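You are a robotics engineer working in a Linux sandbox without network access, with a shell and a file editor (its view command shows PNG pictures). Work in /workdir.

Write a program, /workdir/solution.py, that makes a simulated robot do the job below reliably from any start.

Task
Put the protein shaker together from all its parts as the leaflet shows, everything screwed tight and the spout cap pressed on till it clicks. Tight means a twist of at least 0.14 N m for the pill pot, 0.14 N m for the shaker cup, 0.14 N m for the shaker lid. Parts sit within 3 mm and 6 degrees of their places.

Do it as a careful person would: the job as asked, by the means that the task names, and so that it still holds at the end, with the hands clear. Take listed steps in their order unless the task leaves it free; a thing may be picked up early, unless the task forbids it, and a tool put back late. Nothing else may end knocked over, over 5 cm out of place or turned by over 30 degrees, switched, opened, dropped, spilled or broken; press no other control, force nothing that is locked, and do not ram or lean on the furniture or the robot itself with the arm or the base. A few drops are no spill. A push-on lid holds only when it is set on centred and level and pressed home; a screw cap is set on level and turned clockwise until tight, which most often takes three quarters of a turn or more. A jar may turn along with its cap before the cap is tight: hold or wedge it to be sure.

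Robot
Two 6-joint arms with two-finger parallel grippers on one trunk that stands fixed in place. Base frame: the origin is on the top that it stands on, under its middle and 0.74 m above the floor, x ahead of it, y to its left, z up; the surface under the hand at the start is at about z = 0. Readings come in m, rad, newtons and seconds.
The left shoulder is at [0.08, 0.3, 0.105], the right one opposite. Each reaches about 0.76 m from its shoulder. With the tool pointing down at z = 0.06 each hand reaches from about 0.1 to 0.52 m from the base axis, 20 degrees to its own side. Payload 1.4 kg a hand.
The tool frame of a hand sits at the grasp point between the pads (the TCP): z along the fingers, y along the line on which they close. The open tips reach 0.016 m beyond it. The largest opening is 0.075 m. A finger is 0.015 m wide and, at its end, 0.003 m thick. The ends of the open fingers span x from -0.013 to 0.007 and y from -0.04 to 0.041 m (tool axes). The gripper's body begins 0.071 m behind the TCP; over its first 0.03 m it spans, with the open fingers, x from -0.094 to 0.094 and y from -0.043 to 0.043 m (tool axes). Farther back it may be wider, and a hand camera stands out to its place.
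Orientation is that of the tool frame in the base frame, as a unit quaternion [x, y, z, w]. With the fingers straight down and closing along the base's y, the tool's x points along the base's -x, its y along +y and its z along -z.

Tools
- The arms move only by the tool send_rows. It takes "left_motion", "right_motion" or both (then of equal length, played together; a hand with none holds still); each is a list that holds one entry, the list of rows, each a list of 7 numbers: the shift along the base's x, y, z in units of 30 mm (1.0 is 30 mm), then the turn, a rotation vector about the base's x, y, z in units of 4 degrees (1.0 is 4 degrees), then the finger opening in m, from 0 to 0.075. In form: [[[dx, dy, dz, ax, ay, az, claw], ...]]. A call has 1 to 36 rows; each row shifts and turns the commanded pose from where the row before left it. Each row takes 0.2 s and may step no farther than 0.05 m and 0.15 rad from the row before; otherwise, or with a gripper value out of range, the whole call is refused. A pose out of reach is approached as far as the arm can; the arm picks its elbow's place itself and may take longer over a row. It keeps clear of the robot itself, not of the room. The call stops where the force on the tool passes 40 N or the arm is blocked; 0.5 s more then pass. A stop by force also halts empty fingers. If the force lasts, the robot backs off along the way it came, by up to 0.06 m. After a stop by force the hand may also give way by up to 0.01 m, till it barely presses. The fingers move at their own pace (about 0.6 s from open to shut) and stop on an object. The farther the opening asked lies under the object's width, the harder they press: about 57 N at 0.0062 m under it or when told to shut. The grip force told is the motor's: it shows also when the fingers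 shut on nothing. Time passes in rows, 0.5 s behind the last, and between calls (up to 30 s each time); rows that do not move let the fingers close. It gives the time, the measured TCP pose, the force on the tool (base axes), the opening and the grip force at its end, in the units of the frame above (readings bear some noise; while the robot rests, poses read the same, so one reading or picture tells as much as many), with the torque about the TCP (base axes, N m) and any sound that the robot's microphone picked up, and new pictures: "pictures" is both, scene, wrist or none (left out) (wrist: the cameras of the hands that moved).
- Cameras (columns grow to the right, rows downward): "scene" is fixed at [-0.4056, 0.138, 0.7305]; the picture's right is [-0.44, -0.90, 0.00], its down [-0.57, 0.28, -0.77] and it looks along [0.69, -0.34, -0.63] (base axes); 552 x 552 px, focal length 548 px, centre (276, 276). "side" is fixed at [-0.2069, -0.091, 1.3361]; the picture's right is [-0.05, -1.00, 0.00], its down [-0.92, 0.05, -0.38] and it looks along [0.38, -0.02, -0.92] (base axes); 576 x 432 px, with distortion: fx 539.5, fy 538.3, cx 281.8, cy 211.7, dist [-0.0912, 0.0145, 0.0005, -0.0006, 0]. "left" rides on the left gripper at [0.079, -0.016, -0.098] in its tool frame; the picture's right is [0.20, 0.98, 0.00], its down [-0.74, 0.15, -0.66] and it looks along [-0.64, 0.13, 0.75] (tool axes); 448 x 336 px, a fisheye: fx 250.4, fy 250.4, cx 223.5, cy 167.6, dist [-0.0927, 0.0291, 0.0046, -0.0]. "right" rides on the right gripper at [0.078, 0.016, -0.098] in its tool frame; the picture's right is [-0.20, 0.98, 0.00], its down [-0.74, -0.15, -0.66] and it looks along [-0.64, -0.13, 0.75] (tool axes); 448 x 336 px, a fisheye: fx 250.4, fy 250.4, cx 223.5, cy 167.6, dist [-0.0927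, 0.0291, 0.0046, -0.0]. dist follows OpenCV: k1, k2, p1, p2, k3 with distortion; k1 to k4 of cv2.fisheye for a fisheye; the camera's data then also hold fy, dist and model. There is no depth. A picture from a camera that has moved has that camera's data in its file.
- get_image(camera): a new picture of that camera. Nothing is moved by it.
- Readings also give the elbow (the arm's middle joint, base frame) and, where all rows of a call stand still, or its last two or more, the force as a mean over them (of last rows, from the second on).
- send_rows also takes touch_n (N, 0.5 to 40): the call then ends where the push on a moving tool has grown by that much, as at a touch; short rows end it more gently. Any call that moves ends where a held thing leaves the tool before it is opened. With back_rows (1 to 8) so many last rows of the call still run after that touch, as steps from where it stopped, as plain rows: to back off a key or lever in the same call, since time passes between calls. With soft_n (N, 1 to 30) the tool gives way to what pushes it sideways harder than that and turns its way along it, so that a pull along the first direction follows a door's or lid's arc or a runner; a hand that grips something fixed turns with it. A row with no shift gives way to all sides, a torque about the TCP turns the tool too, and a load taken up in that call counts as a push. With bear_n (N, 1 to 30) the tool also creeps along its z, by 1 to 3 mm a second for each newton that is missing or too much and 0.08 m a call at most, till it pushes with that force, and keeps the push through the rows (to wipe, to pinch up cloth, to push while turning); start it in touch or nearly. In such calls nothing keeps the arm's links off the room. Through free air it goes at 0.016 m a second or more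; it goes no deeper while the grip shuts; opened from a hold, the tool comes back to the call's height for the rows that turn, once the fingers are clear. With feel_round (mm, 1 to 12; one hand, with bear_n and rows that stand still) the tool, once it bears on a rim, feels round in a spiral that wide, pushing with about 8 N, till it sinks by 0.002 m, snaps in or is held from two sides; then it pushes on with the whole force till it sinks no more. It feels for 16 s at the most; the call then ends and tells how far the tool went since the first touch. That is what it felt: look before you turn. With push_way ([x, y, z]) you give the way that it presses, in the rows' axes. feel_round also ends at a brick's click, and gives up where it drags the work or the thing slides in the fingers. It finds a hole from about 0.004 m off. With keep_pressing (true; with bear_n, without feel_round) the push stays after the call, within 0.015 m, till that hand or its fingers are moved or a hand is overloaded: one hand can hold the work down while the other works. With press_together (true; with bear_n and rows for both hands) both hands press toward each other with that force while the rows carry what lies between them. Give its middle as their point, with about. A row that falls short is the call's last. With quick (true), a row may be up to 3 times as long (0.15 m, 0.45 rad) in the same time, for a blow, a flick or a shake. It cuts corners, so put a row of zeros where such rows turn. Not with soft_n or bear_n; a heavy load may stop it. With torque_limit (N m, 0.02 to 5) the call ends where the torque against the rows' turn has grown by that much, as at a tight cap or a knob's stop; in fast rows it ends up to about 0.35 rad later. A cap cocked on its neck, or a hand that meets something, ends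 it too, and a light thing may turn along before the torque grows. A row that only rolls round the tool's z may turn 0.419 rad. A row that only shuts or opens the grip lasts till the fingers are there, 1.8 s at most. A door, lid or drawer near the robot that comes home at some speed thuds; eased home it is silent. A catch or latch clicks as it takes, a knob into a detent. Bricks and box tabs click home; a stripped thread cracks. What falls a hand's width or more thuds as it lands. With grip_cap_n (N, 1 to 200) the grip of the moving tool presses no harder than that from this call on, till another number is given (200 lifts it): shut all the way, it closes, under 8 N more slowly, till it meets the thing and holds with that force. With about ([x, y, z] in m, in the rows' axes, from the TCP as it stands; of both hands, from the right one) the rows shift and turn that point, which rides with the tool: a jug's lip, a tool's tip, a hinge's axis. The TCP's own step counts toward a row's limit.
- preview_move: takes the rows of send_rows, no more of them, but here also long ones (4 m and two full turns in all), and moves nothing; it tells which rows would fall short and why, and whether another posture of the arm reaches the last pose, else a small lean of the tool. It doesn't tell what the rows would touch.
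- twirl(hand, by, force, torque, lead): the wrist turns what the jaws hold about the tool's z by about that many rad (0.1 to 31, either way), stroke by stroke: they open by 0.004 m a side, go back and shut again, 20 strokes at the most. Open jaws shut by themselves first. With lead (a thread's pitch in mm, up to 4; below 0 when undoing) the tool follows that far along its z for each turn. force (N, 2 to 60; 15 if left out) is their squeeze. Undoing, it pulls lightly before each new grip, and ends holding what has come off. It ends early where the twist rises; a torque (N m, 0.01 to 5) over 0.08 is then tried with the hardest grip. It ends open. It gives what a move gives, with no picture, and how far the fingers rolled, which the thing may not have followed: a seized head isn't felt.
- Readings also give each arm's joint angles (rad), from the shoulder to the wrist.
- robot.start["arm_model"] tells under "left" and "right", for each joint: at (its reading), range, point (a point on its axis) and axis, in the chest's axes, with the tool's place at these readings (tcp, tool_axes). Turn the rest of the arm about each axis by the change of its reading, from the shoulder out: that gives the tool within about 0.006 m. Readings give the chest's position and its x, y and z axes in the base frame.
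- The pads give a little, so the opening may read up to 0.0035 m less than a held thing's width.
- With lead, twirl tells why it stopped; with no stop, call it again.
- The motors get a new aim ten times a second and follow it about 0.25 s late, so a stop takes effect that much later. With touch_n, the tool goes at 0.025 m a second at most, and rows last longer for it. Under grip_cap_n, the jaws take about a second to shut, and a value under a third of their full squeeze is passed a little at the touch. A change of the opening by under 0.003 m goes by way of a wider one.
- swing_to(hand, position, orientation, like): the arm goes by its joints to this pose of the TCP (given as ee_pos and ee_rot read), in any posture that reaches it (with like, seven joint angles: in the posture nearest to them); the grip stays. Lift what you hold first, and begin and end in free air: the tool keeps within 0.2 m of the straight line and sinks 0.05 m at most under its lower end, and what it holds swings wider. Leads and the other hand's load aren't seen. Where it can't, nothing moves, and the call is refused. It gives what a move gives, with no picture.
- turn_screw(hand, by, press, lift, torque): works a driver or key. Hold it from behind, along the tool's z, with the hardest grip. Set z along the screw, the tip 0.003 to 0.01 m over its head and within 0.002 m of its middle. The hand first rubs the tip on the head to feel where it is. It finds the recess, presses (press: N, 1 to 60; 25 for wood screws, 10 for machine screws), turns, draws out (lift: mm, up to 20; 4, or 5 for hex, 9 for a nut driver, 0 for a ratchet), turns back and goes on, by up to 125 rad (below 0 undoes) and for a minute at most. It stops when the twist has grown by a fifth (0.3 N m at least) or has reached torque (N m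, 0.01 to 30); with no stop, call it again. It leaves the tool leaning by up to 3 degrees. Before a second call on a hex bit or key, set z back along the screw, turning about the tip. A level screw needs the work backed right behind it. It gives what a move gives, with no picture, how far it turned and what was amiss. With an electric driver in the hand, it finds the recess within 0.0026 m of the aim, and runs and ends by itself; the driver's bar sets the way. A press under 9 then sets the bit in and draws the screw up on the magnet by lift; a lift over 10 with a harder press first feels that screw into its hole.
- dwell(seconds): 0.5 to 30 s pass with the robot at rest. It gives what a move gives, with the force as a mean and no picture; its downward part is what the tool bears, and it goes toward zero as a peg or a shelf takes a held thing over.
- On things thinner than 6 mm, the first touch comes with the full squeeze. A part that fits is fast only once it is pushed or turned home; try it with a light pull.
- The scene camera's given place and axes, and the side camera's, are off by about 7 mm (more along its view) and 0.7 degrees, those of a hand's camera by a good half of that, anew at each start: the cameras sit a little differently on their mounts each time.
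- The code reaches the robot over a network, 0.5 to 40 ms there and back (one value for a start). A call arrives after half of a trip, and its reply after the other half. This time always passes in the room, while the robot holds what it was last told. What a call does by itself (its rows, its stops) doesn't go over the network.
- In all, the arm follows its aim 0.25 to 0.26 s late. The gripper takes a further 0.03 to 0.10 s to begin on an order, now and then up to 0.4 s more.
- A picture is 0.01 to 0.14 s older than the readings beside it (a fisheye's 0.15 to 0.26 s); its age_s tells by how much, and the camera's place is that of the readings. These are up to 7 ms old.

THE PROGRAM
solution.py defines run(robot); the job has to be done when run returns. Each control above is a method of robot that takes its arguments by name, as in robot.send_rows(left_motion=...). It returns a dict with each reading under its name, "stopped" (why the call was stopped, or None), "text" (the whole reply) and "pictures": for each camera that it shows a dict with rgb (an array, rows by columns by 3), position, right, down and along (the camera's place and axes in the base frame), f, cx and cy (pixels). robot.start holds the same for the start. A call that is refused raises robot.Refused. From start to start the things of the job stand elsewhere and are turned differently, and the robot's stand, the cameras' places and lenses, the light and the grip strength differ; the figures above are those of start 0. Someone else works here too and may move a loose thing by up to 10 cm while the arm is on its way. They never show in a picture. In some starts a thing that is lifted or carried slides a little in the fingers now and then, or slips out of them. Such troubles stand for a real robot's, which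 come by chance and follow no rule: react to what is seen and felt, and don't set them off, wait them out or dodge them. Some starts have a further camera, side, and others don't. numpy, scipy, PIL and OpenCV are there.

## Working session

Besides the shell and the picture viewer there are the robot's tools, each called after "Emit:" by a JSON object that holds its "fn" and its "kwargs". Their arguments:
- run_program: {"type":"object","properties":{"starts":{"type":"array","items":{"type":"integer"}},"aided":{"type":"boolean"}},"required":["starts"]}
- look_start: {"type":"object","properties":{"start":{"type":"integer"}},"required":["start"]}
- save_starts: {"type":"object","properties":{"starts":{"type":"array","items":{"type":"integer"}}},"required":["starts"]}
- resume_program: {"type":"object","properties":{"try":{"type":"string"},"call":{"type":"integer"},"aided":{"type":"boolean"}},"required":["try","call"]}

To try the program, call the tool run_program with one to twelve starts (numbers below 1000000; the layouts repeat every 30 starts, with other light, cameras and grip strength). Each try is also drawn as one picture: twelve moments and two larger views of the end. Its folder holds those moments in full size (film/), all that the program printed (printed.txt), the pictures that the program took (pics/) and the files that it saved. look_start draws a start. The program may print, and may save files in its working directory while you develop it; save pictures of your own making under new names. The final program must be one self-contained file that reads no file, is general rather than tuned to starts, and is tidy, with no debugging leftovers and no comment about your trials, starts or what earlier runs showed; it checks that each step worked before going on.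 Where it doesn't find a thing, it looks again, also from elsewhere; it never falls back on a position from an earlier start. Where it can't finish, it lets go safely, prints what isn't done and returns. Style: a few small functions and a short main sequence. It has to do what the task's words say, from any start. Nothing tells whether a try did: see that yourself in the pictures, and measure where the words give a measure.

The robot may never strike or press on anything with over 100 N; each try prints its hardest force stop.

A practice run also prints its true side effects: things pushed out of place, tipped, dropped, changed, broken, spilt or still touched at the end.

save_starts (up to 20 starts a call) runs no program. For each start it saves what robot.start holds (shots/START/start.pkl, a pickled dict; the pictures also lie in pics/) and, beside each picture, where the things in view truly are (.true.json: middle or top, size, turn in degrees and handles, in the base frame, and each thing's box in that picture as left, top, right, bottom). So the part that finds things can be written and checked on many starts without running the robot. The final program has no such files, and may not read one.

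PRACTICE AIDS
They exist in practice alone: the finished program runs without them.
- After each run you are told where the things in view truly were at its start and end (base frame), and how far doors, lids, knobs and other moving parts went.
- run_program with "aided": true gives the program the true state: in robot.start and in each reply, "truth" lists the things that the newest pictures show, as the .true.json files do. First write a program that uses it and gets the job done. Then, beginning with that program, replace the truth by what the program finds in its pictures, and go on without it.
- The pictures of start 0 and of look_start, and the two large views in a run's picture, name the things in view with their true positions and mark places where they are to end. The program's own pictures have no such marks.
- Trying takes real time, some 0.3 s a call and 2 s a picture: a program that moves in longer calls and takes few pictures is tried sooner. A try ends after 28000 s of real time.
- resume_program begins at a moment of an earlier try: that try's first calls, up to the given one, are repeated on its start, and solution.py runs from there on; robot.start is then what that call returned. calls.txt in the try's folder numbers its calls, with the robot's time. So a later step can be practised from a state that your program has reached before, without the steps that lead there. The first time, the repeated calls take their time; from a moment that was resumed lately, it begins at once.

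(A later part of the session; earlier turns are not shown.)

```bash
cd /workdir && sed -n 292,364p src/7_task.py; cat src/5_arm.py
```

```text
def look_on_shaker(bench, part):
    """Tells whether a lost part is on the shaker. Unless it is home there, it is noted so as to be picked up again."""
    rim = bench.shaker.height - part.seat
    views = inspect(bench, bench.shaker, seat_of(bench, part) + [0, 0, rim])
    for view in views:
        bench.measure(view)
    others, levels = bench.hiding([]), []
    for z in (0, rim):
        fits = [fit_part(view, part, shift(*seat_of(bench, part) + [0, 0, z]), 0.012, others, 0.12) for view in views]
        likes = [seen.score * tint(view, part, seen.pose, others)**2 for view, seen in zip(views, fits)]
        levels.append((np.mean(likes), fits[np.argmax(likes)].pose))
        note('on shaker', 100 * np.array(likes), (levels[-1][1][:3, 3] - seat_of(bench, part)) * 1e3, 'lean %.0f' % np.degrees(np.arccos(min(levels[-1][1][Z, Z], 1))))
    like, pose = max(levels, key=lambda level: level[0])
    if like < 0.06:
        return False
    right, pose = sits_right(bench, part, pose, views)
    if not right or part is CAP and not any(arm.snapped for arm in bench.arms):
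        bench.note(part, pose, 0.004)
    return True


# ---------------------------------------------------------------- handling

def close_on(arm, part, grip, force=200, wider=0.0025):
    arm.grip(0, force)
    if not -0.005 < arm.read('width') - grip.width < wider:
        raise Trouble(f'the fingers missed the {part.name}')


def pick(bench, part, choice):
    """Brings the open hand over a part and looks. Lifts the part if it is as it was thought to be, and tells whether."""
    arm, grip, height = choice.arm, choice.grip, rise(part)
    before = bench.pose(part) @ grip.poses(choice.tilt, choice.side)
    park(bench, bench.other(arm))
    arm.opening = grip.gape - 0.011 * (bench.perched(part) and grip.width < 0.02)
    travel(bench, arm, shift(z=height) @ before)
    pose = look_at(bench, arm, part)
    hand = min(pose @ grip.poses(choice.tilt), key=lambda T: norm(difference(before, T)[3:]))
    if norm(difference(before, hand) / np.repeat([0.012, 10 * DEG], 3), np.inf) > 1:
        note('elsewhere', part.name)
        return False
    arm.glide(shift(z=height - 0.012) @ hand, rest=0)
    arm.home_in(hand, pace=0.4)
    bench.lose(part)
    close_on(arm, part, grip)
    bench.lifted, arm.load, arm.held, arm.span = part, part, inv(arm.pose) @ pose, arm.read('width')
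    arm.glide(shift(z=height) @ hand, pace=0.4)
    sight_load(bench, arm, trust=0.3)
    return True


def let_go(arm, height, gap=0.014):
    arm.load = None
    arm.grip(arm.read('width') + gap)
    arm.glide(shift(z=height) @ arm.target, pace=0.4)


def set_down(bench, arm, place):
    """Sets the load down in a pose on the table."""
    part = arm.load
    travel(bench, arm, shift(z=rise(part)) @ place @ inv(arm.held))
    sight_load(bench, arm)
    arm.glide(shift(z=0.007) @ place @ inv(arm.held), pace=0.4, rest=0)
    arm.glide(shift(z=-0.001) @ place @ inv(arm.held), pace=0.1)
    pose = arm.pose @ arm.held
    bench.note(part, shift(*pose[:2, 3]) @ turn(Z, heading(pose)) if pose[Z, Z] > 0.5 else place, 0.003)
    let_go(arm, rise(part))


def relocate(bench, part, worth, gain, least_room=0.0):
    """Moves a part, with whichever arm can, to the spot that is worth the most. Tells whether there is a better one."""
    least = worth(bench) + gain
    choices = [max((best_pick(bench, arm, part, grip, tilt * DEG) for grip in (part.grip, part.waist) for tilt in (0, 15, 30, 45, 55, 75)),

# ---------------------------------------------------------------- the arms

STIFFNESS = np.array([400, 480, 320, 13, 13, 13])

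# An arm's errors, as expected and their spread: six joints, the sag of the wrist, the base's place and its lean.
ERRORS = np.r_[np.array([0, 0.5, 0.3, 0, 0, 0, 0.8]) * DEG, 0, 0, 0, 0, -0.9 * DEG]
ERROR_SPREAD = np.r_[np.array([0.5, 0.7, 0.7, 2, 2, 4, 0.3]) * DEG, 0.009, 0.006, 0.003, 0.4 * DEG, 0.4 * DEG]


class Arm:
    """One arm. Its poses are true ones: the errors of its joints' readings, as far as known, are allowed for."""

    def __init__(self, robot, name, errors):
        self.robot, self.name, self.errors, self.side = robot, name, errors, 1 if name == 'left' else -1
        self.plinth, self.reply, self.opening = shift(0.06, 0.3 * self.side, 0.1053), robot.start, OPEN
        self.aim, self.target, self.rest, self.load, self.held = self.reading, self.pose, self.q, None, None
        self.shunned, self.snapped, self.span = [], False, 0.0
        self.mount, _ = find_mount(robot.start['pictures'][name], self.reading, self.read('width'))

    def read(self, what):
        return np.array(self.reply[f'{self.name}_{what}'])

    @property
    def joints(self):
        """The angles as read."""
        a = np.delete(self.read('joint angles'), 2) - [0, 0, 0, 0, np.pi / 2, 0]
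        return a * [-self.side, 1, 1, 1, -self.side, -self.side]

    @property
    def reading(self):
        return chain(self.joints, self.plinth)[-1]

    @property
    def base(self):
        return self.plinth @ nudge(np.r_[self.errors[7:], 0], np.zeros(3))

    @property
    def q(self):
        return self.joints + self.error(self.joints)

    @property
    def pose(self):
        return chain(self.q, self.base)[-1]

    def error(self, q):
        """True less read angles."""
        return self.errors[:6] + self.errors[6] * sag(q)

    def solve(self, poses):
        """The true angles for poses of the tool; NaN where they are out of reach."""
        q = angles(poses, self.base)
        read = q - self.error(q)
        return np.where(np.all((read > LOWEST + 0.04) & (read < HIGHEST - 0.04), -1, keepdims=True), q, np.nan)

    def jacobian(self, q, point):
        """How a point that rides with the tool shifts, and how it turns, with each joint."""
        joints = [(T[:3, axis], T[:3, 3]) for T, axis in zip(chain(q, self.base), AXES)]
        return np.array([np.r_[np.cross(axis, point - origin), axis] for axis, origin in joints]).T

    def balls(self, q, opening, skip=()):
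        """Centres and radii of balls that cover the arm and what it carries."""
        fingers = [(FINGER_BALLS + [0, opening / 2, 0, 0]) * [1, side, 1, 1] for side in (-1, 1)]
        hand = [HAND_BALLS * [1, -self.side, 1, 1]] + fingers
        if self.load and self.load not in skip:
            cover = cover_of(self.load)
            hand.append(np.c_[apply(self.held, cover[:, :3]), cover[:, 3]])
        frames, links = chain(q, self.base), {**LINK_BALLS, 6: np.vstack(hand)}
        return (np.concatenate([apply(frames[k], b[:, :3]) for k, b in links.items()], -2),
                np.concatenate([b[:, 3] for b in links.values()]))

    def send(self, aims, rest=1, **options):
        """Plays read poses as rows, and then rests. Raises Trouble if the arm is stopped or falls short, and shuns that place."""
        steps = [difference(A, B) / ([0.03] * 3 + [4 * DEG] * 3) for A, B in zip([self.aim, *aims], aims)]
        rows = [[*map(float, step), float(self.opening)] for step in steps + [np.zeros(6)] * rest]
        self.aim = aims[-1] if len(aims) else self.aim
        for first in range(0, len(rows), 36):
            try:
                self.reply = self.robot.send_rows(**{f'{self.name}_motion': [rows[first:first + 36]]}, **options)
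            except self.robot.Refused as refusal:
                self.reply = {**self.robot.dwell(seconds=0.5), 'stopped': str(refusal)}
            text, stop = self.reply['text'], self.reply['stopped'] or ''
            self.snapped |= 'snap' in text or 'click' in text
            if stop or 'out of reach' in text:
                self.aim, self.target = self.reading, self.pose
                self.shunned += [self.q] * ('torque' not in stop and 'held thing' not in stop)
                raise Trouble(stop or f'the {self.name} arm cannot reach')
        if self.load and self.read('width') < self.span - 0.003:
            self.span = self.read('width')
            raise Trouble(f'the {self.load.name} has slipped')

    def follow(self, path, pace=1.0, push=0.0, **options):
        """Goes through closely spaced true angles. With push, the tool bears down with that many newtons."""
        if np.isnan(path).any():
            raise Trouble(f'the {self.name} arm cannot reach')
        poses = chain(path, self.base)[-1]
        self.target = poses[-1]
        bearing = np.array([-push * self.jacobian(q, T[:3, 3])[Z] / STIFFNESS for q, T in zip(path, poses)])
        path = np.vstack([angles(self.aim, self.plinth), (path - self.error(path) + bearing)[1:]])
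        poses = chain(path, self.plinth)[-1]
        steps = np.array([difference(A, B) for A, B in zip(poses, poses[1:])])
        effort = np.maximum(norm(steps[:, :3], axis=1) / 0.035, norm(steps[:, 3:], axis=1) / 0.125) / pace
        done = np.r_[0, np.cumsum(effort + 1e-9)]
        marks = np.linspace(0, done[-1], int(done[-1]) + 2)[1:]
        path = np.stack([np.interp(marks, done, joint) for joint in path.T], 1)
        self.send(chain(path, self.plinth)[-1], **options)

    def glide(self, pose, **options):
        """Goes to a pose on a straight line."""
        start = self.target
        twist = difference(start, pose)
        poses = np.array([nudge(s * twist, start[:3, 3]) @ start for s in np.linspace(0, 1, 12)])
        self.follow(angles(poses, self.base), **options)

    def trim(self, axes):
        """Makes up along some axes for what the readings say the load, or else the tool, is still off its target."""
        for _ in range(5):
            miss = ((self.target - self.pose) @ (np.eye(4) if self.load is None else self.held))[:3, 3] * axes
            if norm(miss * [1, 1, 0.4]) < 0.0004:
                break
            self.aim = shift(*-0.8 * miss) @ self.aim
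            self.glide(self.target, rest=0)

    def home_in(self, pose, axes=(1, 1, 1), pace=0.3):
        self.glide(pose, pace=pace)
        self.trim(axes)

    def grip(self, opening, force=200, **options):
        self.opening = min(opening, OPEN)
        self.send([], grip_cap_n=force, **options)

    def view(self, fresh=True):
        """A picture from the hand's camera, with the hand itself masked out."""
        if fresh:
            self.send([], pictures='wrist')
        view = View(self.reply['pictures'][self.name], self.mount)
        view.arm, view.read = self, self.joints
        self.place(view)
        self.blot(view)
        return view

    def blot(self, view):
        """Masks out those parts of the hand that are nearer to a camera than the fingertips are."""
        finger = np.vstack([FINGER, [(0.008, 0.022, -0.07), (-0.045, 0, -0.07)]]) + [0, self.read('width') / 2, 0]
        for body in (finger, finger * [1, -1, 1], grid([-0.09, 0.008], np.linspace(-0.06, 0.06, 5), [-0.068, -0.1])):
            body = apply(self.pose, body)
            if norm(body.mean(0) - view.eye) < norm(self.pose[:3, 3] - view.eye) + 0.01:
                cv2.fillConvexPoly(view.free, cv2.convexHull(np.round(view.project(body)).astype(np.int32)), 0)
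        view.free = cv2.erode(view.free, np.ones((3, 3)))

    def place(self, view):
        """Sets the camera's pose of one of this arm's pictures by what is known now, and gives its true angles."""
        q = view.read + self.error(view.read)
        view.pose = chain(q, self.base)[-1] @ self.mount
        return q


def sag(q):
    """How the joints of the wrist give way to the weight of the hand."""
    pitch, swing, shares = q[..., 1:4].sum(-1), q[..., 4], np.zeros_like(q)
    shares[..., 3], shares[..., 4] = np.sin(pitch) * np.cos(swing), 0.55 * np.cos(pitch) * np.sin(swing)
    return shares


def cover_of(part):
    """Balls (x, y, z, radius) that cover a part."""
    heights = np.linspace(0.01, max(part.height - 0.015, 0.01), int(part.height / 0.025) + 1)
    return np.array([(0, 0, z, part.radius) for z in heights]
                    + [(x, 0, z1 / 2, r1) for _, r1, _, z1, x in part.shape.tubes if x])
```

```bash
cd /workdir && cat src/1_geometry.py src/2_parts.py; cat src/dev.py state.py why.py tr.sh dry.sh
```

```text
"""Puts a protein shaker together with two arms. Lengths are in m and poses are 4 x 4 matrices."""
from collections import namedtuple
from contextlib import contextmanager, suppress
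from functools import cached_property

import cv2
import numpy as np
from numpy.linalg import inv, norm
from scipy.sparse.csgraph import dijkstra
from scipy.spatial import ConvexHull
from scipy.spatial.distance import cdist
from scipy.spatial.transform import Rotation

X, Y, Z = range(3)
MM, DEG = 0.001, np.pi / 180


class Trouble(Exception):
    """A step did not go as it should."""


class NoWay(Trouble):
    """An arm cannot get to a place, and has not set out."""


# ---------------------------------------------------------------- geometry

def turn(axis, angle):
    T = np.zeros(np.shape(angle) + (4, 4)) + np.eye(4)
    i, j = (axis + 1) % 3, (axis + 2) % 3
    T[..., i, i] = T[..., j, j] = np.cos(angle)
    T[..., j, i], T[..., i, j] = np.sin(angle), -np.sin(angle)
    return T


def shift(x=0.0, y=0.0, z=0.0):
    T = np.zeros(np.broadcast(x, y, z).shape + (4, 4)) + np.eye(4)
    T[..., X, 3], T[..., Y, 3], T[..., Z, 3] = x, y, z
    return T


def frame(position, axes):
    T = shift(*position)
    T[:3, :3] = axes
    return T


def nudge(twist, pivot):
    """The motion that turns about a pivot by twist[3:] and shifts by twist[:3]."""
    return frame(pivot + twist[:3], Rotation.from_rotvec(twist[3:]).as_matrix()) @ shift(*-pivot)


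def difference(A, B):
    """The shift and the rotation vector that lead from pose A to pose B."""
    return np.r_[B[:3, 3] - A[:3, 3], Rotation.from_matrix(B[:3, :3] @ A[:3, :3].T).as_rotvec()]


def apply(T, points):
    return points @ np.swapaxes(T[..., :3, :3], -1, -2) + (T[..., None, :3, 3] if T.ndim > 2 else T[:3, 3])


def heading(T):
    """Where the x axis of a pose points, seen from above."""
    return np.arctan2(-T[..., X, Y], T[..., Y, Y])


def upright(T):
    return shift(*T[:3, 3]) @ turn(Z, heading(T))


def grid(*axes):
    return np.stack(np.meshgrid(*axes, indexing='ij'), -1).reshape(-1, len(axes))


class Shape:
    """A solid of upright tubes (r in, r out, z0, z1, x) and boxes (pose, low corner, high corner)."""

    def __init__(self, tubes=(), boxes=()):
        self.tubes, self.boxes = np.reshape(tubes, (-1, 5)), list(boxes)
        rims = [(side, radii[side], round(z, 9), x) for *radii, z0, z1, x in self.tubes
                for side in (0, 1) for z in (z0, z1)]
        self.rims = [rim[1:] for rim in rims if rim[1] and rims.count(rim) == 1]

    def hides(self, points, eye, gap):
        """Whether the solid, shrunk by the gap, lies between each point and the eye."""
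        d = np.where(np.abs(eye - points) < 1e-9, 1e-9, eye - points)
        hit = np.zeros(len(points), bool)
        for r0, r1, z0, z1, x in self.tubes:
            ends = (np.array([[z0 + gap], [z1 - gap]]) - points[:, Z]) / d[:, Z]
            t0, t1 = np.maximum(ends.min(0), 0), np.minimum(ends.max(0), 1)
            a = points[:, :2] - [x, 0]
            nearest = np.clip(-(a * d[:, :2]).sum(1) / (d[:, :2]**2).sum(1), t0, t1)
            first, last, least = (norm(a + t[:, None] * d[:, :2], axis=1) for t in (t0, t1, nearest))
            hit |= (t0 < t1) & (least < r1 - gap) & (np.maximum(first, last) > r0 + gap * (r0 > 0))
        for T, low, high in self.boxes:
            ends = (np.array([[low + gap], [high - gap]]) - apply(inv(T), points)) / (d @ T[:3, :3] + 1e-12)
            hit |= np.maximum(ends.min(0).max(1), 0) < np.minimum(ends.max(0).min(1), 1)
        return hit

    def lines(self, eye, step):
        """Points and tangents along all rims, corners and outlines, as seen from the eye."""
        found = []
        for r, z, x in self.rims:
            a = np.linspace(0, 2 * np.pi, int(2 * np.pi * r / step) + 4, endpoint=False)
            found.append((np.c_[x + r * np.cos(a), r * np.sin(a), z + 0 * a], np.c_[-np.sin(a), np.cos(a), 0 * a]))
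        for _, r1, z0, z1, x in self.tubes:
            far = np.hypot(eye[X] - x, eye[Y])
            for side in (-1, 1) if far > r1 else ():
                a = np.arctan2(eye[Y], eye[X] - x) + side * np.arccos(r1 / far)
                found.append(line(*(np.array([x + r1 * np.cos(a), r1 * np.sin(a), z]) for z in (z0, z1)), step))
        for T, low, high in self.boxes:
            for axis, u, v in np.ndindex(3, 2, 2):
                ends = [np.where(np.roll([end, u, v], axis), high, low) for end in (0, 1)]
                found.append(line(*apply(T, np.array(ends)), step))
        return map(np.vstack, zip(*found))


def line(a, b, step):
    """Points and tangents along a straight edge."""
    n = int(norm(b - a) / step) + 1
    return a + np.outer((np.arange(n) + 0.5) / n, b - a), np.tile((b - a) / norm(b - a), (n, 1))


def solid(tubes, fins=()):
    """A shape from sizes in mm: tubes (r in, r out, z0, z1[, x]) and fins (degrees, r0, r1, half width, z0, z1)."""
    return Shape([np.array((tube + (0,))[:5]) * MM for tube in tubes],
                 [(turn(Z, a * DEG), np.array([r0, -w, z0]) * MM, np.array([r1, w, z1]) * MM)
                  for a, r0, r1, w, z0, z1 in fins])


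# ---------------------------------------------------------------- kinematics

AXES = (Z, Y, Y, Y, X, Z)
LINKS = shift(np.array([0.02, 0, -0.06, 0, 0, 0.044]), 0, np.array([0, 0.264, 0.245, 0.0738, 0, 0.1668]))
LOWEST = np.array([-2.5, -1.0, 0.3, -1.536, -1.536, -2.059])
HIGHEST = np.array([2.5, 2.059, 3.054, 1.536, 1.536, 2.059])
LEVERS = np.array([1, 1, 1, 0.6, 0.6, 0.5])
OPEN = 0.075

# The outline of a finger in the tool frame, y counted from its inner face.
FINGER = np.array([(7.3, 21.2, -44.9), (7.4, 7.4, -12), (7.2, 5.9, -3.2), (7.2, 2.8, 14.7), (7.3, 0.4, 17.3),
                   (-6.1, -0.3, 13.4), (-44.9, 1.9, -30)]) * MM

# Balls (x, y, z, radius) that cover a finger, the rest of the right hand, and the links by their joints' frames.
FINGER_BALLS = np.array([(1, 2, 9, 7), (-4, 3, -5, 11), (0, 5, -17, 9), (-22, 4, -24, 13), (-3, 10, -31, 12),
                         (-42, 7, -42, 13), (-2, 14, -52, 12), (-64, 10, -52, 13), (-86, 15, -52, 9)]) * MM
HAND_BALLS = np.array([(x, y, z, r) for x, z, r in ((-85, -80, 18), (-5, -83, 14)) for y in (-30, 0, 30)]
                      + [(-44, 0, -105, 36), (-44, 0, -140, 34), (83, 17, -103, 17), (94, 19, -116, 18),
                         (45, 10, -122, 18), (5, 0, -125, 24)]) * MM
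LINK_BALLS = {1: np.array([(0, 0, z, 42) for z in (80, 140, 200, 264)]) * MM,
              2: np.array([(-45, 0, 0, 55)] + [(-60, 0, z, 36) for z in (50, 98, 147, 196, 245)]) * MM,
              3: np.array([(0, 0, 74, 36), (-50, 0, 66, 40)]) * MM}
WRIST, BODY = 10, len(HAND_BALLS) + sum(map(len, LINK_BALLS.values()))


def chain(q, base):
    """The frames of the six joints and, last, of the tool."""
    frames, T = [], base
    for k, axis in enumerate(AXES):
        frames.append(T @ turn(axis, q[..., k]))
        T = frames[-1] @ LINKS[k]
    return frames + [T]


def angles(T, base):
    """The joint angles that put the tool at a pose; NaN where it is too far."""
    wrist = inv(base) @ T @ inv(LINKS[5])
    yaw = np.arctan2(wrist[..., Y, 3], wrist[..., X, 3])
    M = inv(LINKS[0]) @ turn(Z, -yaw) @ wrist
    pitch = (np.arctan2(M[..., X, Z], M[..., Z, Z]) + 1) % (2 * np.pi) - 1
    r, z = M[..., X, 3] - LINKS[3, Z, 3] * np.sin(pitch), M[..., Z, 3] - LINKS[3, Z, 3] * np.cos(pitch)
    upper, fore, crank = LINKS[1, Z, 3], norm(LINKS[2, :3, 3]), np.arctan2(-LINKS[2, X, 3], LINKS[2, Z, 3])
    cos = (r**2 + z**2 - upper**2 - fore**2) / (2 * upper * fore)
    bend = np.arccos(np.where(np.abs(cos) < 1, cos, np.nan))
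    lift = np.arctan2(r, z) - np.arctan2(fore * np.sin(bend), upper + fore * cos)
    return np.stack([yaw, lift, bend + crank, pitch - lift - bend - crank,
                     -np.arcsin(M[..., Y, Z]), np.arctan2(M[..., Y, X], M[..., Y, Y])], -1)


# ---------------------------------------------------------------- the parts, in the leaflet's order

ROUND = np.arange(-180, 180, 15) * DEG


class Grip:
    """Where the ends of the pads go on a part: height, width and x in mm, and the headings that the hand may have."""

    def __init__(self, z, width, x=0, sides=ROUND):
        self.z, self.width, self.x, self.sides = z * MM, width * MM, x * MM, sides
        self.gape = min(self.width + 0.018, OPEN)

    def poses(self, tilt, sides=None):
        """Poses of the tool in the part's frame. The hand's camera is under the fingers if the tilt is above 0."""
        sides = self.sides if sides is None else sides
        return shift(self.x, 0, self.z) @ turn(Z, sides) @ turn(Y, np.pi - tilt) @ shift(-0.002, 0, -0.012)


class Part:
    """A part standing upright. Sizes are given in mm and angles in degrees.

    seat: height of its foot in the finished shaker. grip, tilts: how it is held to be put there.
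    waist: another grip, just for moving it. falls: how far it may lie tipped over.
    coloured: the height from which it has its colour. From its leans it falls back on its foot."""

    def __init__(self, name, colour, shape, seat, grip, tilts, waist=None, falls=(), coloured=0):
        self.name, self.colour, self.shape, self.seat, self.coloured = name, colour, shape, seat * MM, coloured * MM
        self.grip, self.tilts, self.waist = grip, np.array(tilts) * DEG, waist or grip
        self.corners, _ = shape.lines(np.array([0, 0, 1.0]), 0.004)
        self.radius = max([shape.tubes[0, 1]] + [high[X] for _, _, high in shape.boxes])
        self.reach, self.height = norm(self.corners[:, :2], axis=1).max(), self.corners[:, Z].max()
        self.round = not shape.boxes and not shape.tubes[:, 4].any()
        self.middle = np.array([0, 0, (self.coloured + self.height) / 2])
        self.leans = np.array([0, 0.5, 1]) * max(np.arctan2(2 * self.radius, self.height) - 15 * DEG, 0)
        self.rests = [self.resting(turn(Y, angle * DEG)) for angle in (0, *falls)]

    def resting(self, attitude):
        """The pose in which the part touches the table with its middle over the origin."""
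        x, y, _ = apply(attitude, self.middle)
        return shift(-x, -y, -apply(attitude, self.corners)[:, Z].min()) @ attitude


POWDER_POT = Part('powder pot', 'black', solid([(23.1, 28.8, 0, 39.6), (23.1, 24.3, 39.6, 49), (0, 23.1, 0, 3.3)]),
                  0, Grip(22, 58), (0, 15, 30), falls=(90, 180))
SCOOP = Part('scoop', 'blue', solid([(15.7, 17.9, 0, 20.5), (0, 15.7, 0, 1.5)], [(0, 15.3, 17.3, 5.9, 20.5, 42.3)]),
             4, Grip(42, 12, 12.1, np.array([np.pi])), (0, -12, 8), Grip(11, 36), (90, -90, -148))
PILL_POT = Part('pill pot', 'orange', solid([(25.2, 29, 0, 9.5), (0, 29, 9.5, 12.3), (22.9, 29, 12.3, 28.1), (22.9, 24.4, 28.1, 37.7)]),
                40, Grip(18, 58), (0, 15, 30), Grip(14, 58), (90, 180))
DIVIDER = Part('divider', 'white', solid([(0, 6, 0, 24.2)], [(a, 6, 21.8, 1.2, 0, 13.3) for a in (0, 120, 240)]),
               53, Grip(20.5, 12), (0, 15), falls=(-90, -113))
CUP = Part('cup', 'teal', solid([(23.2, 28.8, 0, 144.5), (23.2, 24.6, 144.5, 162.3), (20.3, 23.2, 151, 154.2)]),
           68.5, Grip(117, 58), (20, 30, 40, 50, 63, 76), falls=(90,))
LOOP = Part('carry loop', 'red', solid([(25.8, 29.6, 0, 7.4), (10.6, 14.6, 0, 7.4, 41.4)]),
            213.4, Grip(8.3, 58, sides=ROUND[np.abs(np.sin(ROUND)) < 0.6]), (30, 38, 45), Grip(7, 29, 41.4, ROUND[9:16]))
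GRID = Part('mixing grid', 'yellow', solid([(19.1, 22.2, 0, 4.6), (0, 5.7, 0, 19.5)]),
            223.2, Grip(14.3, 11.5), (30, 38, 45), Grip(4, 44), (138, 180))
LID = Part('lid', 'black', solid([(25.2, 28.9, 0, 10), (8.8, 28.9, 10, 14), (8.8, 10.5, 14, 31.8)]),
           222, Grip(24, 22), (34, 40, 47), Grip(8, 58), (90, 136, 180))
CAP = Part('spout cap', 'orange', solid([(11.3, 14.9, 0, 16.5), (0, 14.9, 16.5, 19.5)]), 238.5, Grip(13.3, 30), (34, 40, 47), Grip(10, 30), (90, 180))
PARTS = [POWDER_POT, SCOOP, PILL_POT, DIVIDER, CUP, LOOP, GRID, LID, CAP]


def stack(parts, gap=0.0):
    """The first parts put together, the last a gap over its seat, as one round part that is held by its top vessel."""
    feet = {part: part.seat + gap * (part is parts[-1]) for part in parts if part is not SCOOP}
    tubes = np.vstack([part.shape.tubes + [0, 0, z, z, 0] for part, z in feet.items()])
    top = [part for part in parts if part in (POWDER_POT, PILL_POT, CUP)][-1]
    return Part('shaker', top.colour, Shape(tubes[tubes[:, 4] == 0]), 0, Grip((top.seat + top.grip.z) / MM, 58),
                top.tilts / DEG, falls=(90, 180), coloured=top.seat / MM)

# ================================================================ practice only
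import pickle, time as _time, traceback, builtins
np.set_printoptions(precision=1, suppress=True, linewidth=200)
LOG, LINES, TRUTH, LIMIT = [], [], {}, 2300
TN = {'scoop': 'powder scoop', 'divider': 'pill divider', 'cup': 'shaker cup', 'lid': 'shaker lid', 'shaker': 'powder pot'}
def note(*a):
    LINES.append(f'#{len(LOG)-1} ' + ' '.join(f'{x:.3f}' if isinstance(x, float) else str(x) for x in a))
    if globals().get('REPLAY'): builtins.print(LINES[-1])
def print(*a, **k):
    note('PRINT', *a)
    if not globals().get('REPLAY'): builtins.print(LINES[-1][:170])
class Spy:
    def __init__(s, robot):
        s.robot, s.start, s.Refused = robot, robot.start, robot.Refused
        s.keep('start', {}, robot.start)
    def keep(s, name, kw, r):
        LOG.append((name, kw, {'time': r.get('time', 0)}))
        if not globals().get('REPLAY'):
            with open('log.pkl', 'ab') as f: pickle.dump((name, kw, r), f)
        if r.get('time', 0) > LIMIT: raise RuntimeError('practice time limit')
        for t in r.get('truth') or []: TRUTH[t['name']] = t
        x = [l for l in r['text'].split('\n') if not l.startswith(('left_', 'right_', 'chest', 'time', 'right joints', 'left joints', 'truth', 'taken'))]
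        if any(x) and name != 'start': note('TEXT', ' / '.join(x)[:200])
        return r
    def __getattr__(s, name):
        return lambda **kw: s.keep(name, kw, getattr(s.robot, name)(**kw))
def true_pose(part):
    t = TRUTH[TN.get(part.name, part.name)]; yaw = np.radians(t['yaw'] + 90 * (part is DIVIDER))
    return shift(*t['centre'][:2], t['foot_top_z'][0]) @ turn(Z, yaw) @ shift(-{LOOP: 0.013, DIVIDER: 0.005}.get(part, 0))
_run = run
def run(robot):
    t = _time.process_time()
    try: _run(Spy(robot))
    except Exception: note(traceback.format_exc()); builtins.print('#', len(LOG), traceback.format_exc()[-330:])
    builtins.print('calls', len(LOG), 'cpu %.0f' % (_time.process_time() - t))
    if not globals().get('REPLAY'): open('trace.txt', 'w').write('\n'.join(LINES) + '\n')
def trace(tag, arm, part, off):
    r = arm.reply; d = difference(arm.aim, arm.reading); s = ''
    if TRUTH and r.get('truth') and TN.get(part.name, part.name) in [t['name'] for t in r['truth']]:
        below = {SCOOP: POWDER_POT, PILL_POT: POWDER_POT, DIVIDER: PILL_POT, CUP: PILL_POT, CAP: LID}.get(part, CUP)
        a, b = (TRUTH[TN.get(p.name, p.name)] for p in (part, below))
        rel = true_pose(part)[:3, 3] if part is POWDER_POT else (true_pose(part) - true_pose(below))[:3, 3] - [0, 0, part.seat - below.seat]
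        s = f"true {rel * 1e3} tilt {a['tilt']} {b['tilt']} yaw {a['yaw']} {b['yaw']}"
    note(arm.name[0], tag, off * 1e3, 'lag', d[:3] * 1e3, 'F', arm.read('force'), 'Tz', arm.read('ft_torque')[2], 'w', arm.read('width'), s)
def note_load(arm, seen, across, along, change, slid):
    if slid is None: note('LOAD NOT SEEN', 'score %.2f' % seen.score)
    elif slid: note('SLID', across * 1e3, along * 1e3, 'lean %.1f' % np.degrees(np.arccos(min(change[2, 2], 1))), 'score %.2f' % seen.score)
def note_eye(view, shaker, seen, off):
    note(f'      {view.arm.name[0]} eye s {shaker.score:.2f} {seen.score:.2f}', off * 1e3)
def note_claim(part, weight, place): pass
_carry_out = carry_out
def carry_out(bench, step, part):
    note('==', step.__name__, part.name if part else '', 't', int(LOG[-1][2].get('time', 0)))
    return _carry_out(bench, step, part)
def note_rests(part, poses, evidence):
    n = len(part.rests); e = np.reshape([evidence(T) for T in poses], (-1, n)); t = TRUTH.get(TN.get(part.name, part.name), {})
    note('rests', part.name, np.degrees(np.arccos(np.clip([T[Z, Z] for T in part.rests], -1, 1))).round(), e.max(0), 'true tilt', t.get('tilt'))
SCORES = {}
def note_score(part, score, colour): SCORES[part] = (score, colour)
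def note_look(arm, part, left): note('look', arm.name, part.name, None if left is None else left * 1e3, 'score %.2f colour %.2f' % SCORES.get(part, (-1, -1)))
# exec after setting RUN, UPTO: replays the run's own solution.py up to a call; leaves B (bench) and the module's names
import sys,io,contextlib; from tools import *
REC=log(RUN)
class Done(BaseException): pass
class Fake:
    Refused=ValueError
    def __init__(s): s.start=REC[0][2]; s.k=0
    def __getattr__(s,name):
        def f(**kw):
            s.k+=1
            if s.k>=len(REC) or s.k>UPTO: raise Done
            return REC[s.k][2]
        return f
REPLAY=True; exec(compile(open(f'runs/{RUN}/solution.py').read(),'old','exec'))
_B=Bench.__init__
def init(s,r):
    global B; B=s; _B(s,r)
Bench.__init__=init; F=Fake()
with contextlib.redirect_stdout(io.StringIO()):
    try: run(F)
    except Done: pass
# python3 why.py RUN UPTO : replays the run's own program to a call, shows the map (v/RUN.png) and why the next part can't be fetched
import sys; RUN,UPTO=sys.argv[1],int(sys.argv[2])
exec(open('state.py').read()); print=builtins.print
exec(open('whylib.py').read().replace("'v/b.png'","f'v/{RUN}.png'"))
show(B)
#!/bin/bash
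# ./tr.sh RUN from-regex [n]
grep -v ' eye s' runs/$1/trace.txt | sed 's/ lag \[[^]]*\]//; s/sd \[[^]]*\] //; s/the commanded pose is now the measured one//; s/  */ /g' | cut -c1-170 | sed -n "/$2/,\$p" | head -${3:-40}
#!/bin/bash
cd /workdir; A=(); B=(); i=0; for s in "$@"; do if (( i++ % 2 )); then B+=($s); else A+=($s); fi; done
(OMP_NUM_THREADS=1 python3 fake.py "${A[@]}" > /tmp/a.txt 2>&1 & OMP_NUM_THREADS=1 python3 fake.py "${B[@]}" > /tmp/b.txt 2>&1; wait); cat /tmp/a.txt /tmp/b.txt | grep -v '^ *File\|^$\|^ *[~^]\+$\|^    [a-z]' | sed 's/Traceback (most recent call last)://'
```

```bash
cd /workdir && tail -12 runs/037_start28/trace.txt; echo; ./tr.sh 037_start16 '==' 30; echo; ./tr.sh 037_start27 '==' 30; cat whylib.py
```

```text
    ~~~~^^^^^^^^^^^^^
  File "solution.py", line 1129, in survey
    bench.map_table(*look_round(bench, arm, grid([0.05, 0.15], arm.side * np.array([0.48, 0.56]), [0.0]), 1, []))
                     ~~~~~~~~~~^^^^^^^^^^^^^^^^^^^^^^^^^^^^^^^^^^^^^^^^^^^^^^^^^^^^^^^^^^^^^^^^^^^^^^^^^^^^^^^^^
  File "solution.py", line 1088, in look_round
    k = np.argmax(np.sqrt(worth @ weights + 0.01) * np.minimum(cdist(q, been + [arm.q]).min(1), 1.5))
    return _wrapfunc(a, 'argmax', axis=axis, out=out, **kwds)
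    return bound(*args, **kwds)
ValueError: attempt to get argmax of an empty sequence


#0 == survey t 0
#34 == choose_site t 91
#34 == put_on scoop t 91
#34 relocate scoop right -0.989 -0.012
#37 look right scoop [-0. 0.1 0. ] score 0.43 colour 1.00
#37 elsewhere scoop
#37 relocate scoop right -0.989 -0.012
#39 look right scoop [0. 0.1 0. ] score 0.43 colour 1.00
#52 relocate scoop right -0.005 -0.011
#52 relocate scoop left -0.005 -0.011
#52 relocate shaker left -0.998 0.329
#57 look left shaker [0.3 0.2 0.5] score 0.46 colour 0.93
#65 PRINT Trouble: no free way for the left arm.
#68 PRINT Trouble: no free way for the left arm.
#71 PRINT Trouble: no free way for the left arm.
#74 PRINT Trouble: no free way for the left arm.
#76 PRINT Trouble: no free way for the left arm.
#78 PRINT Trouble: no free way for the left arm.
#80 PRINT Not done: put on the scoop, put on the pill pot, tighten the pill pot, put on the divider, put on the cup, tighten the cup, put on the carry loop, put on the mi

#0 == survey t 0
#34 == choose_site t 103
#34 relocate shaker right -0.985 0.320
#37 look right shaker [-0.1 -0.1 -0.1] score 0.29 colour 0.95
#52 relocate shaker right 0.334 0.318
#52 relocate shaker left 0.334 0.318
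#52 == put_on scoop t 164
#54 look right scoop None score 0.02 colour 0.00
#54 PRINT Trouble: the scoop is not where it was.
#67 watch [-45. -10.] 0.230 worth 3.2 room 0.027 clear 0.288
#69 watch [90. 5.] 0.230 worth 3.3 room 0.032 clear 0.423
#71 watch [120. 20.] 0.230 worth 3.4 room 0.035 clear 0.423
#75 rests shaker [ 0. 90. 180.] [58.4 8.9 27. ] true tilt 0
#91 look right scoop [ 0.2 -0.1 0.1] score 0.37 colour 1.00
#101 PRINT Trouble: no free way for the right arm.
#103 TEXT right hand out of reach, approached as far as the arm can: row 2 (row 2: joint 4 at its end (1 is at the shoulder); short by 0.01 m and 0.0 rad)
#104 PRINT Trouble: no free way for the right arm.
#106 TEXT right hand out of reach, approached as far as the arm can: row 1 (row 1: joint 4 at its end (1 is at the shoulder); short by 0.007 m and 0.0 rad)
#107 PRINT Trouble: no free way for the right arm.
#109 TEXT right hand out of reach, approached as far as the arm can: row 1 (row 1: joint 4 at its end (1 is at the shoulder); short by 0.007 m and 0.0 rad)
#110 PRINT Trouble: no free way for the right arm.
#112 TEXT right hand out of reach, approached as far as the arm can: row 1 (row 1: joint 4 at its end (1 is at the shoulder); short by 0.008 m and 0.0 rad)
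#113 PRINT Trouble: no free way for the right arm.
#115 TEXT right hand out of reach, approached as far as the arm can: row 1 (row 1: joint 4 at its end (1 is at the shoulder); short by 0.008 m and 0.0 rad)
#116 PRINT Not done: put on the scoop, put on the pill pot, tighten the pill pot, put on the divider, put on the cup, tighten the cup, put on the carry loop, put on the m
def blame(b,arm,q,opening,skip,**kw):
    g=b.gaps(arm,q[None],opening,skip,**kw)[0]; k=g.argmin()
    if g[k]==-1: return 'unreachable'
    c,r=arm.balls(q,opening,skip)
    return f'ball {k} at {c[k]*1e3} r{r[k]*1e3:.0f} gap {g[k]*1e3:.0f} surr {(b.surroundings.distance(c[k])-r[k])*1e3:.0f} slack {np.minimum(q-LOWEST,HIGHEST-q).min():.2f}'
def show(b,part=None):
    S=b.surroundings; im=np.zeros(MAP.shape,np.uint8); im[S.table>0]=(0,60,0); im[S.bare>0]=(0,140,0)
    im[S.distance(MAP+[0,0,0.25])<0]+=np.uint8([100,0,0])
    im=cv2.resize(im[::-1,::-1],None,fx=2,fy=2,interpolation=0)
    px=lambda p:(int((MAP_Y[-1]-p[1])/CELL*2),int((MAP_X[-1]-p[0])/CELL*2))
    for p in b.standing:
        for x,y,r,_ in b.posts(p): cv2.circle(im,px((x,y)),int(r/CELL*2),(255,255,255),1)
        cv2.putText(im,p.name[:6],px(b.pose(p)[:2,3]),0,0.35,(255,255,0))
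    for n,t in TRUTH.items(): cv2.circle(im,px(t['centre']),2,(255,0,255),-1)
    for a in b.arms:
        for c,r in zip(*a.balls(a.q,a.opening)): cv2.circle(im,px(c),int(r/CELL*2),(90,90,255),1)
    Image.fromarray(im).save('v/b.png')
    part=part or PARTS[b.done]
    print({p.name:(b.pose(p)[:2,3]*1e3).round() for p in b.standing})
    if part in b.standing:
      for arm in b.arms:
        for tilt in part.tilts:
            c=best_pick(b,arm,part,part.grip,tilt); T=b.pose(part)@part.grip.poses(tilt,c.side)
            print(arm.name,round(tilt/DEG),'seat %.3f'%seat_rooms(b,arm,part,part.grip.poses(tilt,0))[1].max(),'pick %.3f'%c.room,blame(b,arm,arm.solve(T),part.grip.gape,[part],other=b.other(arm).rest))
```

```bash
cd /workdir && cat src/4_finding.py; cat fake.py
```

```text
# ---------------------------------------------------------------- finding things anywhere on the table

CELL = 0.004
MAP_X, MAP_Y = np.arange(-0.1, 0.85, CELL), np.arange(-0.75, 0.75, CELL)
MAP = grid(MAP_X, MAP_Y, [0.0]).reshape(len(MAP_X), len(MAP_Y), 3)


def on_map(values, points):
    cells = np.clip(np.round((points - MAP[0, 0])[..., :2] / CELL).astype(int), 0, np.subtract(values.shape, 1))
    return values[cells[..., X], cells[..., Y]]


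def seen_from_above(view, colour, height):
    """A map of where a level plane is seen in a colour."""
    return view.at(view.colours[colour] * view.free, view.project(MAP + [0, 0, height]))


def contrast(view, part, pose, others=()):
    """How much more of the part's colour there is within its outline than round it."""
    middle, reach = np.array([0, 0, part.height / 2]), np.hypot(part.reach, part.height / 2) + 0.006
    eye = apply(inv(pose), view.eye)
    axes, across = np.linalg.svd((middle - eye)[None])[2], np.linspace(-reach, reach, 40)
    plane = middle + grid([0.0], across, across) @ axes
    behind = eye + (plane - eye) * (1 + reach / norm(middle - eye))
    inside = part.shape.hides(behind, eye, 0).reshape(40, 40)
    around = cv2.dilate(inside.astype(np.uint8), np.ones((7, 7))).astype(bool) & ~inside
    points = apply(pose, eye + (plane - eye) * (1 - 0.5 * reach / norm(middle - eye)))
    shown = unhidden(view, points, others).reshape(40, 40)
    if (inside & shown).sum() < 0.4 * inside.sum() or not (around & shown).any():
        return 0.0
    colour = view.at(view.colours[part.colour], view.project(points)).reshape(40, 40)
    return (colour[inside & shown].mean() - colour[around & shown].mean()) * ((inside & shown).sum() / inside.sum())**0.5


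def tint(view, part, pose, others):
    """How much of a part's outline, as far as it is in sight, has the part's colour beside it."""
    points, _ = outline(view, part.shape, pose, others)
    colour = cv2.dilate(view.colours[part.colour], np.ones((4, 4)))
    return view.at(colour, view.project(points)).mean() if len(points) else 0.0


def explained(view, shape, pose, others):
    """How much of the picture's edges a shape accounts for; lines that fall together count once."""
    points, normals = outline(view, shape, pose, others)
    if len(points) < 12:
        return -np.inf
    uv = view.project(points)
    e = view.edge(uv[:, None] + np.array([-0.7, 0, 0.7])[:, None] * normals[:, None], normals[:, None]).max(1)
    return ((e / (e + 6 * view.noise) - 0.25) / np.exp(-cdist(uv, uv, 'sqeuclidean') / 8).sum(1)).sum()


def spun(part, pose, angle):
    """A pose of a part, turned about the vertical through its middle."""
    middle = apply(pose, part.middle)
    return shift(*middle) @ turn(Z, angle) @ shift(*-middle) @ pose


def fit_part(view, part, pose, spread, others, lean):
    """Finds a part within about spread of a pose, whichever way it is turned."""
    def support(T):
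        points, normals = outline(view, part.shape, T, others)
        return view.support(points, normals, near).max() if len(points) > 12 else 0

    if part.round and abs(pose[Z, Z]) > 0.95 or not unhidden(view, apply(pose, part.corners), ()).any():
        return fit(view, part.shape, pose, spread, others, lean)
    near = grid(*[np.linspace(-1, 1, 11) * min(spread, 0.02)] * 2, [0.0])
    seen = fit(view, part.shape, max(spun(part, pose, ROUND), key=support), spread, others, lean)
    best = max(spun(part, seen.pose, np.arange(0, 360, 6) * DEG), key=lambda T: explained(view, part.shape, T, others))
    return seen if np.allclose(best, seen.pose) else fit(view, part.shape, best, 0.004, others, lean / 2)


def blobs(view, part, rest, wanted):
    """The middles of the patches of a part's colour and about its size, the likeliest first."""
    corners = apply(rest, part.corners[part.corners[:, Z] >= part.coloured])
    size, bottom, top = np.ptp(corners[:, :2], axis=0).max(), corners[:, Z].min(), corners[:, Z].max()
    low = min((top - bottom) / 2, 0.025)
    colour = np.minimum(*(seen_from_above(view, part.colour, z) for z in (bottom + low, max(bottom + low, top - 0.05))))
    patches = cv2.morphologyEx((colour > 0.4).astype(np.uint8), cv2.MORPH_CLOSE, np.ones((3, 3)))
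    _, _, boxes, middles = cv2.connectedComponentsWithStats(patches)
    found, green = [], cv2.blur(seen_from_above(view, 'green', 0), (round(size / CELL) + 12,) * 2)
    for box, (j, i) in zip(boxes[1:], np.round(middles[1:]).astype(int)):
        slant = norm((MAP[i, j] - view.eye)[:2]) / view.eye[Z]
        misfit = abs(np.log(CELL * box[2:4].max() / (size + slant * low)))
        if misfit < 0.8 and wanted(MAP[i, j]):
            found.append((misfit - 2 * green[i, j], i, j))
    return [MAP[i, j] for _, i, j in sorted(found)]


def likeness(view, part, pose, spread, others):
    """How well a picture shows a part resting at about a pose, and the pose that it would then have."""
    seen = fit_part(view, part, pose, spread, others, 0.03)
    if not seen.score:
        return 0.0, pose
    pose = spun(part, pose, heading(seen.pose) - heading(pose))
    found, expected = (apply(T, np.array([0, 0, seen.height])) - view.eye for T in (seen.pose, pose))
    stretch = expected[Z] / found[Z]
    like = seen.score * contrast(view, part, seen.pose, others) * np.exp(-((stretch - 1) / 0.12)**2)
    return max(like, 0), shift(*stretch * found - expected) @ pose


def candidates(view, part, rest, others, wanted):
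    """Where a picture shows something like a part, at places that are wanted: (likeness, pose) for each."""
    spread = 0.012 + 0.12 * part.height + (part.reach - part.radius) / 2
    return [likeness(view, part, shift(*blob) @ rest, spread, others) for blob in blobs(view, part, rest, wanted)[:4]]


def leaflet_support(view, poses):
    """How well a picture shows a leaflet at each pose: paper within its outline, none round it, table before it."""
    def sample(colour, up, along):
        up, along = grid(up, along).T
        points = np.c_[0.13 * up * np.where(up < 0, 2, 1), 0.21 * along, 0.265 * np.maximum(up, 0)]
        return view.at(colour * view.free, view.project(apply(poses, points))).mean(1)

    wide, high = np.linspace(-0.9, 0.9, 7), np.linspace(0.1, 0.9, 5)
    paper, green = (cv2.blur(view.colours[name], (5, 5)) for name in ('paper', 'green'))
    facing = apply(inv(poses), view.eye[None])[:, 0] @ [-0.265, 0, 0.13] > 0
    return facing * (sample(paper, high, wide) + sample(paper - green, [0.04], wide)
                     + sample(green - paper, [-0.05], wide) + sample(paper, [0.95], wide) - sample(paper, [1.06], wide)
                     + sample(paper, high, [-0.94, 0.94]) - sample(paper, high, [-1.07, 1.07]))


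class Surroundings:
    """The leaflets, walls round the table but at its front, and low clutter wherever it has not been seen bare.

    The leaflet's pose is at the middle of its lower edge, with x pointing into it. A second one is taken to stand
    in line with it, from where the table to its right is no longer seen."""

    def __init__(self, views):
        self.leaflet, self.bare = np.eye(4), np.zeros(MAP.shape[:2], np.uint8)
        self.place_leaflet(views, np.arange(0.2, 0.7, 0.02), np.arange(-0.4, 0.6, 0.02), np.arange(-30, 121, 5))
        self.review(views)
        self.table = np.any([seen_from_above(view, 'green', 0) > 0.5 for view in views if not view.fisheye], 0)
        self.mark_bare(False)

    def place_leaflet(self, views, *ranges):
        x, y, angle = grid(*ranges).T
        poses = self.leaflet @ shift(x, y) @ turn(Z, angle * DEG)
        self.leaflet = poses[np.argmax(sum(leaflet_support(view, poses) for view in views))]

    def review(self, views):
        self.place_leaflet(views, *[np.linspace(-0.04, 0.04, 17)] * 2, np.arange(-6, 7))

    def mark_bare(self, cells):
        self.bare |= cells
        self.clear = CELL * cv2.distanceTransform(np.pad(self.bare[1:-1, 1:-1], 1), cv2.DIST_L2, 5)
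        table = cv2.morphologyEx(self.table | self.bare, cv2.MORPH_OPEN, np.ones((15, 15))) > 0
        free = np.vstack([MAP[table][:, :2], grid([-0.2, 0.3], [-0.42, 0.42])])
        self.walls = ConvexHull(np.vstack([free, free - 0.3 * self.leaflet[:2, X]])).equations
        line = grid([0.05], np.arange(-0.27, -0.52, -0.01), [0.0])
        shown = on_map(cv2.morphologyEx(self.table | self.bare, cv2.MORPH_CLOSE, np.ones((13, 13))), apply(self.leaflet, line))
        self.second = line[np.argmin(np.r_[shown[:-1], 0]), Y] + 0.02
        self.boards = Shape(boxes=[(turn(Y, np.arctan2(0.13, 0.265)), np.array([0, low, 0]), np.array([0.01, high, 0.295]))
                                   for low, high in ((-0.21, 0.21), (-1, self.second))])

    def beside(self, y):
        """How far a place along the leaflets' line is from both."""
        return np.minimum(np.abs(y) - 0.21, y - self.second)

    def in_front(self, point):
        x, y, _ = apply(inv(self.leaflet), point)
        return x < (0.19 if self.beside(y) > 0 else 0.01) and min(norm(point[:2] - [0.06, y]) for y in (-0.3, 0.3)) < 0.8

    def distance(self, points):
        x, y, z = np.moveaxis(apply(inv(self.leaflet), points), -1, 0)
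        board = np.maximum.reduce([(0.13 * z - 0.265 * x) / 0.295, z - 0.265, self.beside(y)])
        clutter = np.hypot(on_map(self.clear, points), np.maximum(z - 0.03, 0))
        walls = -(points[..., :2] @ self.walls[:, :2].T + self.walls[:, 2]).max(-1)
        return np.minimum.reduce([board - 0.01, 0.19 - x, walls - 0.03, points[..., X] + 0.2, clutter])
# kinematic dry run without pictures: python3 fake.py starts...
import sys, time; from tools import *
REPLAY=True
exec(open('solution.py').read())
class Fake:
    Refused=ValueError
    def __init__(s,k):
        s.start=load(k); s.start['pictures'].pop('side') if os.environ.get('NOSIDE') else 0; s.start['truth']=list(truth(k).values()); s.r=dict(s.start); s.r['text']=''; s.r['text']=''; s.r['stopped']=None; s.r['truth']=None; s.n=0
    def send_rows(s,**kw):
        r=dict(s.r)
        for h in ('left','right'):
            for row in kw.get(h+'_motion',[[]])[0]:
                assert np.linalg.norm(row[:3])*.03<.05 and np.linalg.norm(row[3:6])*np.radians(4)<.15,row
                if row[6]>0: r[h+'_width']=row[6]
                r[h+'_ee_pos']=np.array(r[h+'_ee_pos'])+np.array(row[:3])*.03
                r[h+'_ee_rot']=(Rotation.from_rotvec(np.radians(4)*np.array(row[3:6]))*Rotation.from_quat(r[h+'_ee_rot'])).as_quat()
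            sd=1 if h=='left' else -1; q=angles(frame(np.array(r[h+'_ee_pos']),Rotation.from_quat(r[h+'_ee_rot']).as_matrix()),shift(0.06,0.3*sd,0.1053))
            r[h+'_joint angles']=[-sd*q[0],q[1],0,q[2],q[3],-sd*q[4]+np.pi/2,-sd*q[5]]
        s.r=r; return r
def survey(b,_):
    global B; B=b
    for p in [b.shaker]+PARTS[1:]: b.note(p,true_pose(p),0.003)
    S=b.surroundings; bare=np.ones(MAP.shape[:2],bool)
    x,y,_=np.moveaxis(apply(inv(S.leaflet),MAP.reshape(-1,3)).reshape(MAP.shape),-1,0)
    bare=((x<0)|(S.beside(y)>0))&(cv2.morphologyEx(S.table.astype(np.uint8),cv2.MORPH_CLOSE,np.ones((41,41)))>0)
    mine=[TN.get(p.name,p.name) for p in PARTS]
    for n,t in TRUTH.items():
        if n not in mine and 'leaflet' not in n: bare&=norm(MAP[...,:2]-t['centre'][:2],axis=-1)>min(max(t['size'][:2])/2,0.05)
    S.mark_bare(bare)
    for a in b.arms: park(b,a)
Bench.measure=lambda s,v,near=0:{p:np.zeros(3) for p in s.standing}
_view=Arm.view
Arm.view=lambda s,fresh=True:None if fresh else _view(s,False)
off_seat=lambda bench,part,pose,seat,views:(pose[:3,3]-seat,np.eye(3)*1e-8)
STEPS[0]=(survey,None)
Arm.blot=lambda s,v:None
sight_load=lambda *a,**k:None
def close_on(arm,part,grip,force=0,wider=0): arm.robot.robot.r[arm.name+'_width']=grip.width; arm.grip(0)
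press_home=lambda arm,*a:setattr(arm,'snapped',True)
trace=lambda *a:None
note_look=lambda *a:None
def wind(bench,arm,part,twist):
    arm.follow(angles(shift(*seat_of(bench,part))@HOLDS[part][1].poses(twist.tilt,np.linspace(*twist.stroke,30)),arm.base)); bench.turned=9
def recover(b): raise RuntimeError('gave up')
_p=builtins.print
_pick=pick
def pick(b,p,c): _p(f'{p.name[:5]} {c.arm.name[0]}{c.tilt/DEG:.0f} {c.room*1e3:.0f}',end='; '); return _pick(b,p,c)
_sd=set_down
def set_down(b,a,place): _p('MOVE to',(place[:2,3]*1e3).round(),end='; '); _sd(b,a,place)
def note(*a):
    if a[0]=='twist': _p(f'<{a[1][0]} {a[2]:.0f} t{a[3][1]:.0f} s{a[3][2]-a[3][3]:.0f}>',end=' ')
    elif a[0]=='==' and not os.environ.get('V'): pass
    elif a[0]=='PRINT' or os.environ.get('V'): _p(*a,end='; ')
def print(*a): _p('!',*a,end='; ')
exec(open("dbg.py").read())
for k in sys.argv[1:]: TRUTH.clear(); LOG.clear(); _p('start',k,end=': '); run(Fake(int(k)))
```

```bash
cd /workdir && cat dbg.py; (OMP_NUM_THREADS=1 python3 why.py 037_start28 0 & OMP_NUM_THREADS=1 python3 why.py 037_start16 64; wait) 2>&1 | tail -30
```

```text
if os.environ.get('WHY'):
    def recover(b):
        global print; print=builtins.print
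        for p in b.lost: b.note(p,true_pose(p),0.003)
        exec(open('whylib.py').read(),globals()); show(b); raise RuntimeError('gave up')
{'spout cap': array([ 689., -252.]), 'shaker': array([ 398., -177.]), 'lid': array([ 160., -260.]), 'carry loop': array([ 274., -182.]), 'scoop': array([  27., -151.]), 'pill pot': array([169.,  48.]), 'divider': array([406., -83.]), 'mixing grid': array([224., -68.])}
left 0 seat -1.000 pick -1.000 unreachable
left -12 seat -1.000 pick -1.000 unreachable
left 8 seat -1.000 pick -1.000 unreachable
right 0 seat 0.012 pick -0.037 ball 11 at [ -1.3 -72.7 228.6] r40 gap -37 surr 159 slack 0.46
right -12 seat 0.012 pick -0.069 ball 11 at [-19.1 -40.2 204.7] r40 gap -69 surr 135 slack 0.36
right 8 seat 0.012 pick -0.022 ball 20 at [  59.6 -255.9  144.6] r17 gap -22 surr 98 slack 0.51
{'spout cap': array([358., 124.]), 'carry loop': array([340., -97.]), 'lid': array([ 458., -168.]), 'pill pot': array([384.,  48.]), 'cup': array([490.,  10.]), 'divider': array([200.,  33.]), 'mixing grid': array([107.,  74.]), 'scoop': array([ 155., -139.])}
Traceback (most recent call last):
  File "/workdir/why.py", line 5, in <module>
    show(B)
    ~~~~^^^
  File "<string>", line 23, in show
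  File "old", line 1171, in best_pick
  File "old", line 808, in perched
  File "old", line 804, in pose
KeyError: <__main__.Part object at 0x7fdd4518ac50>
```

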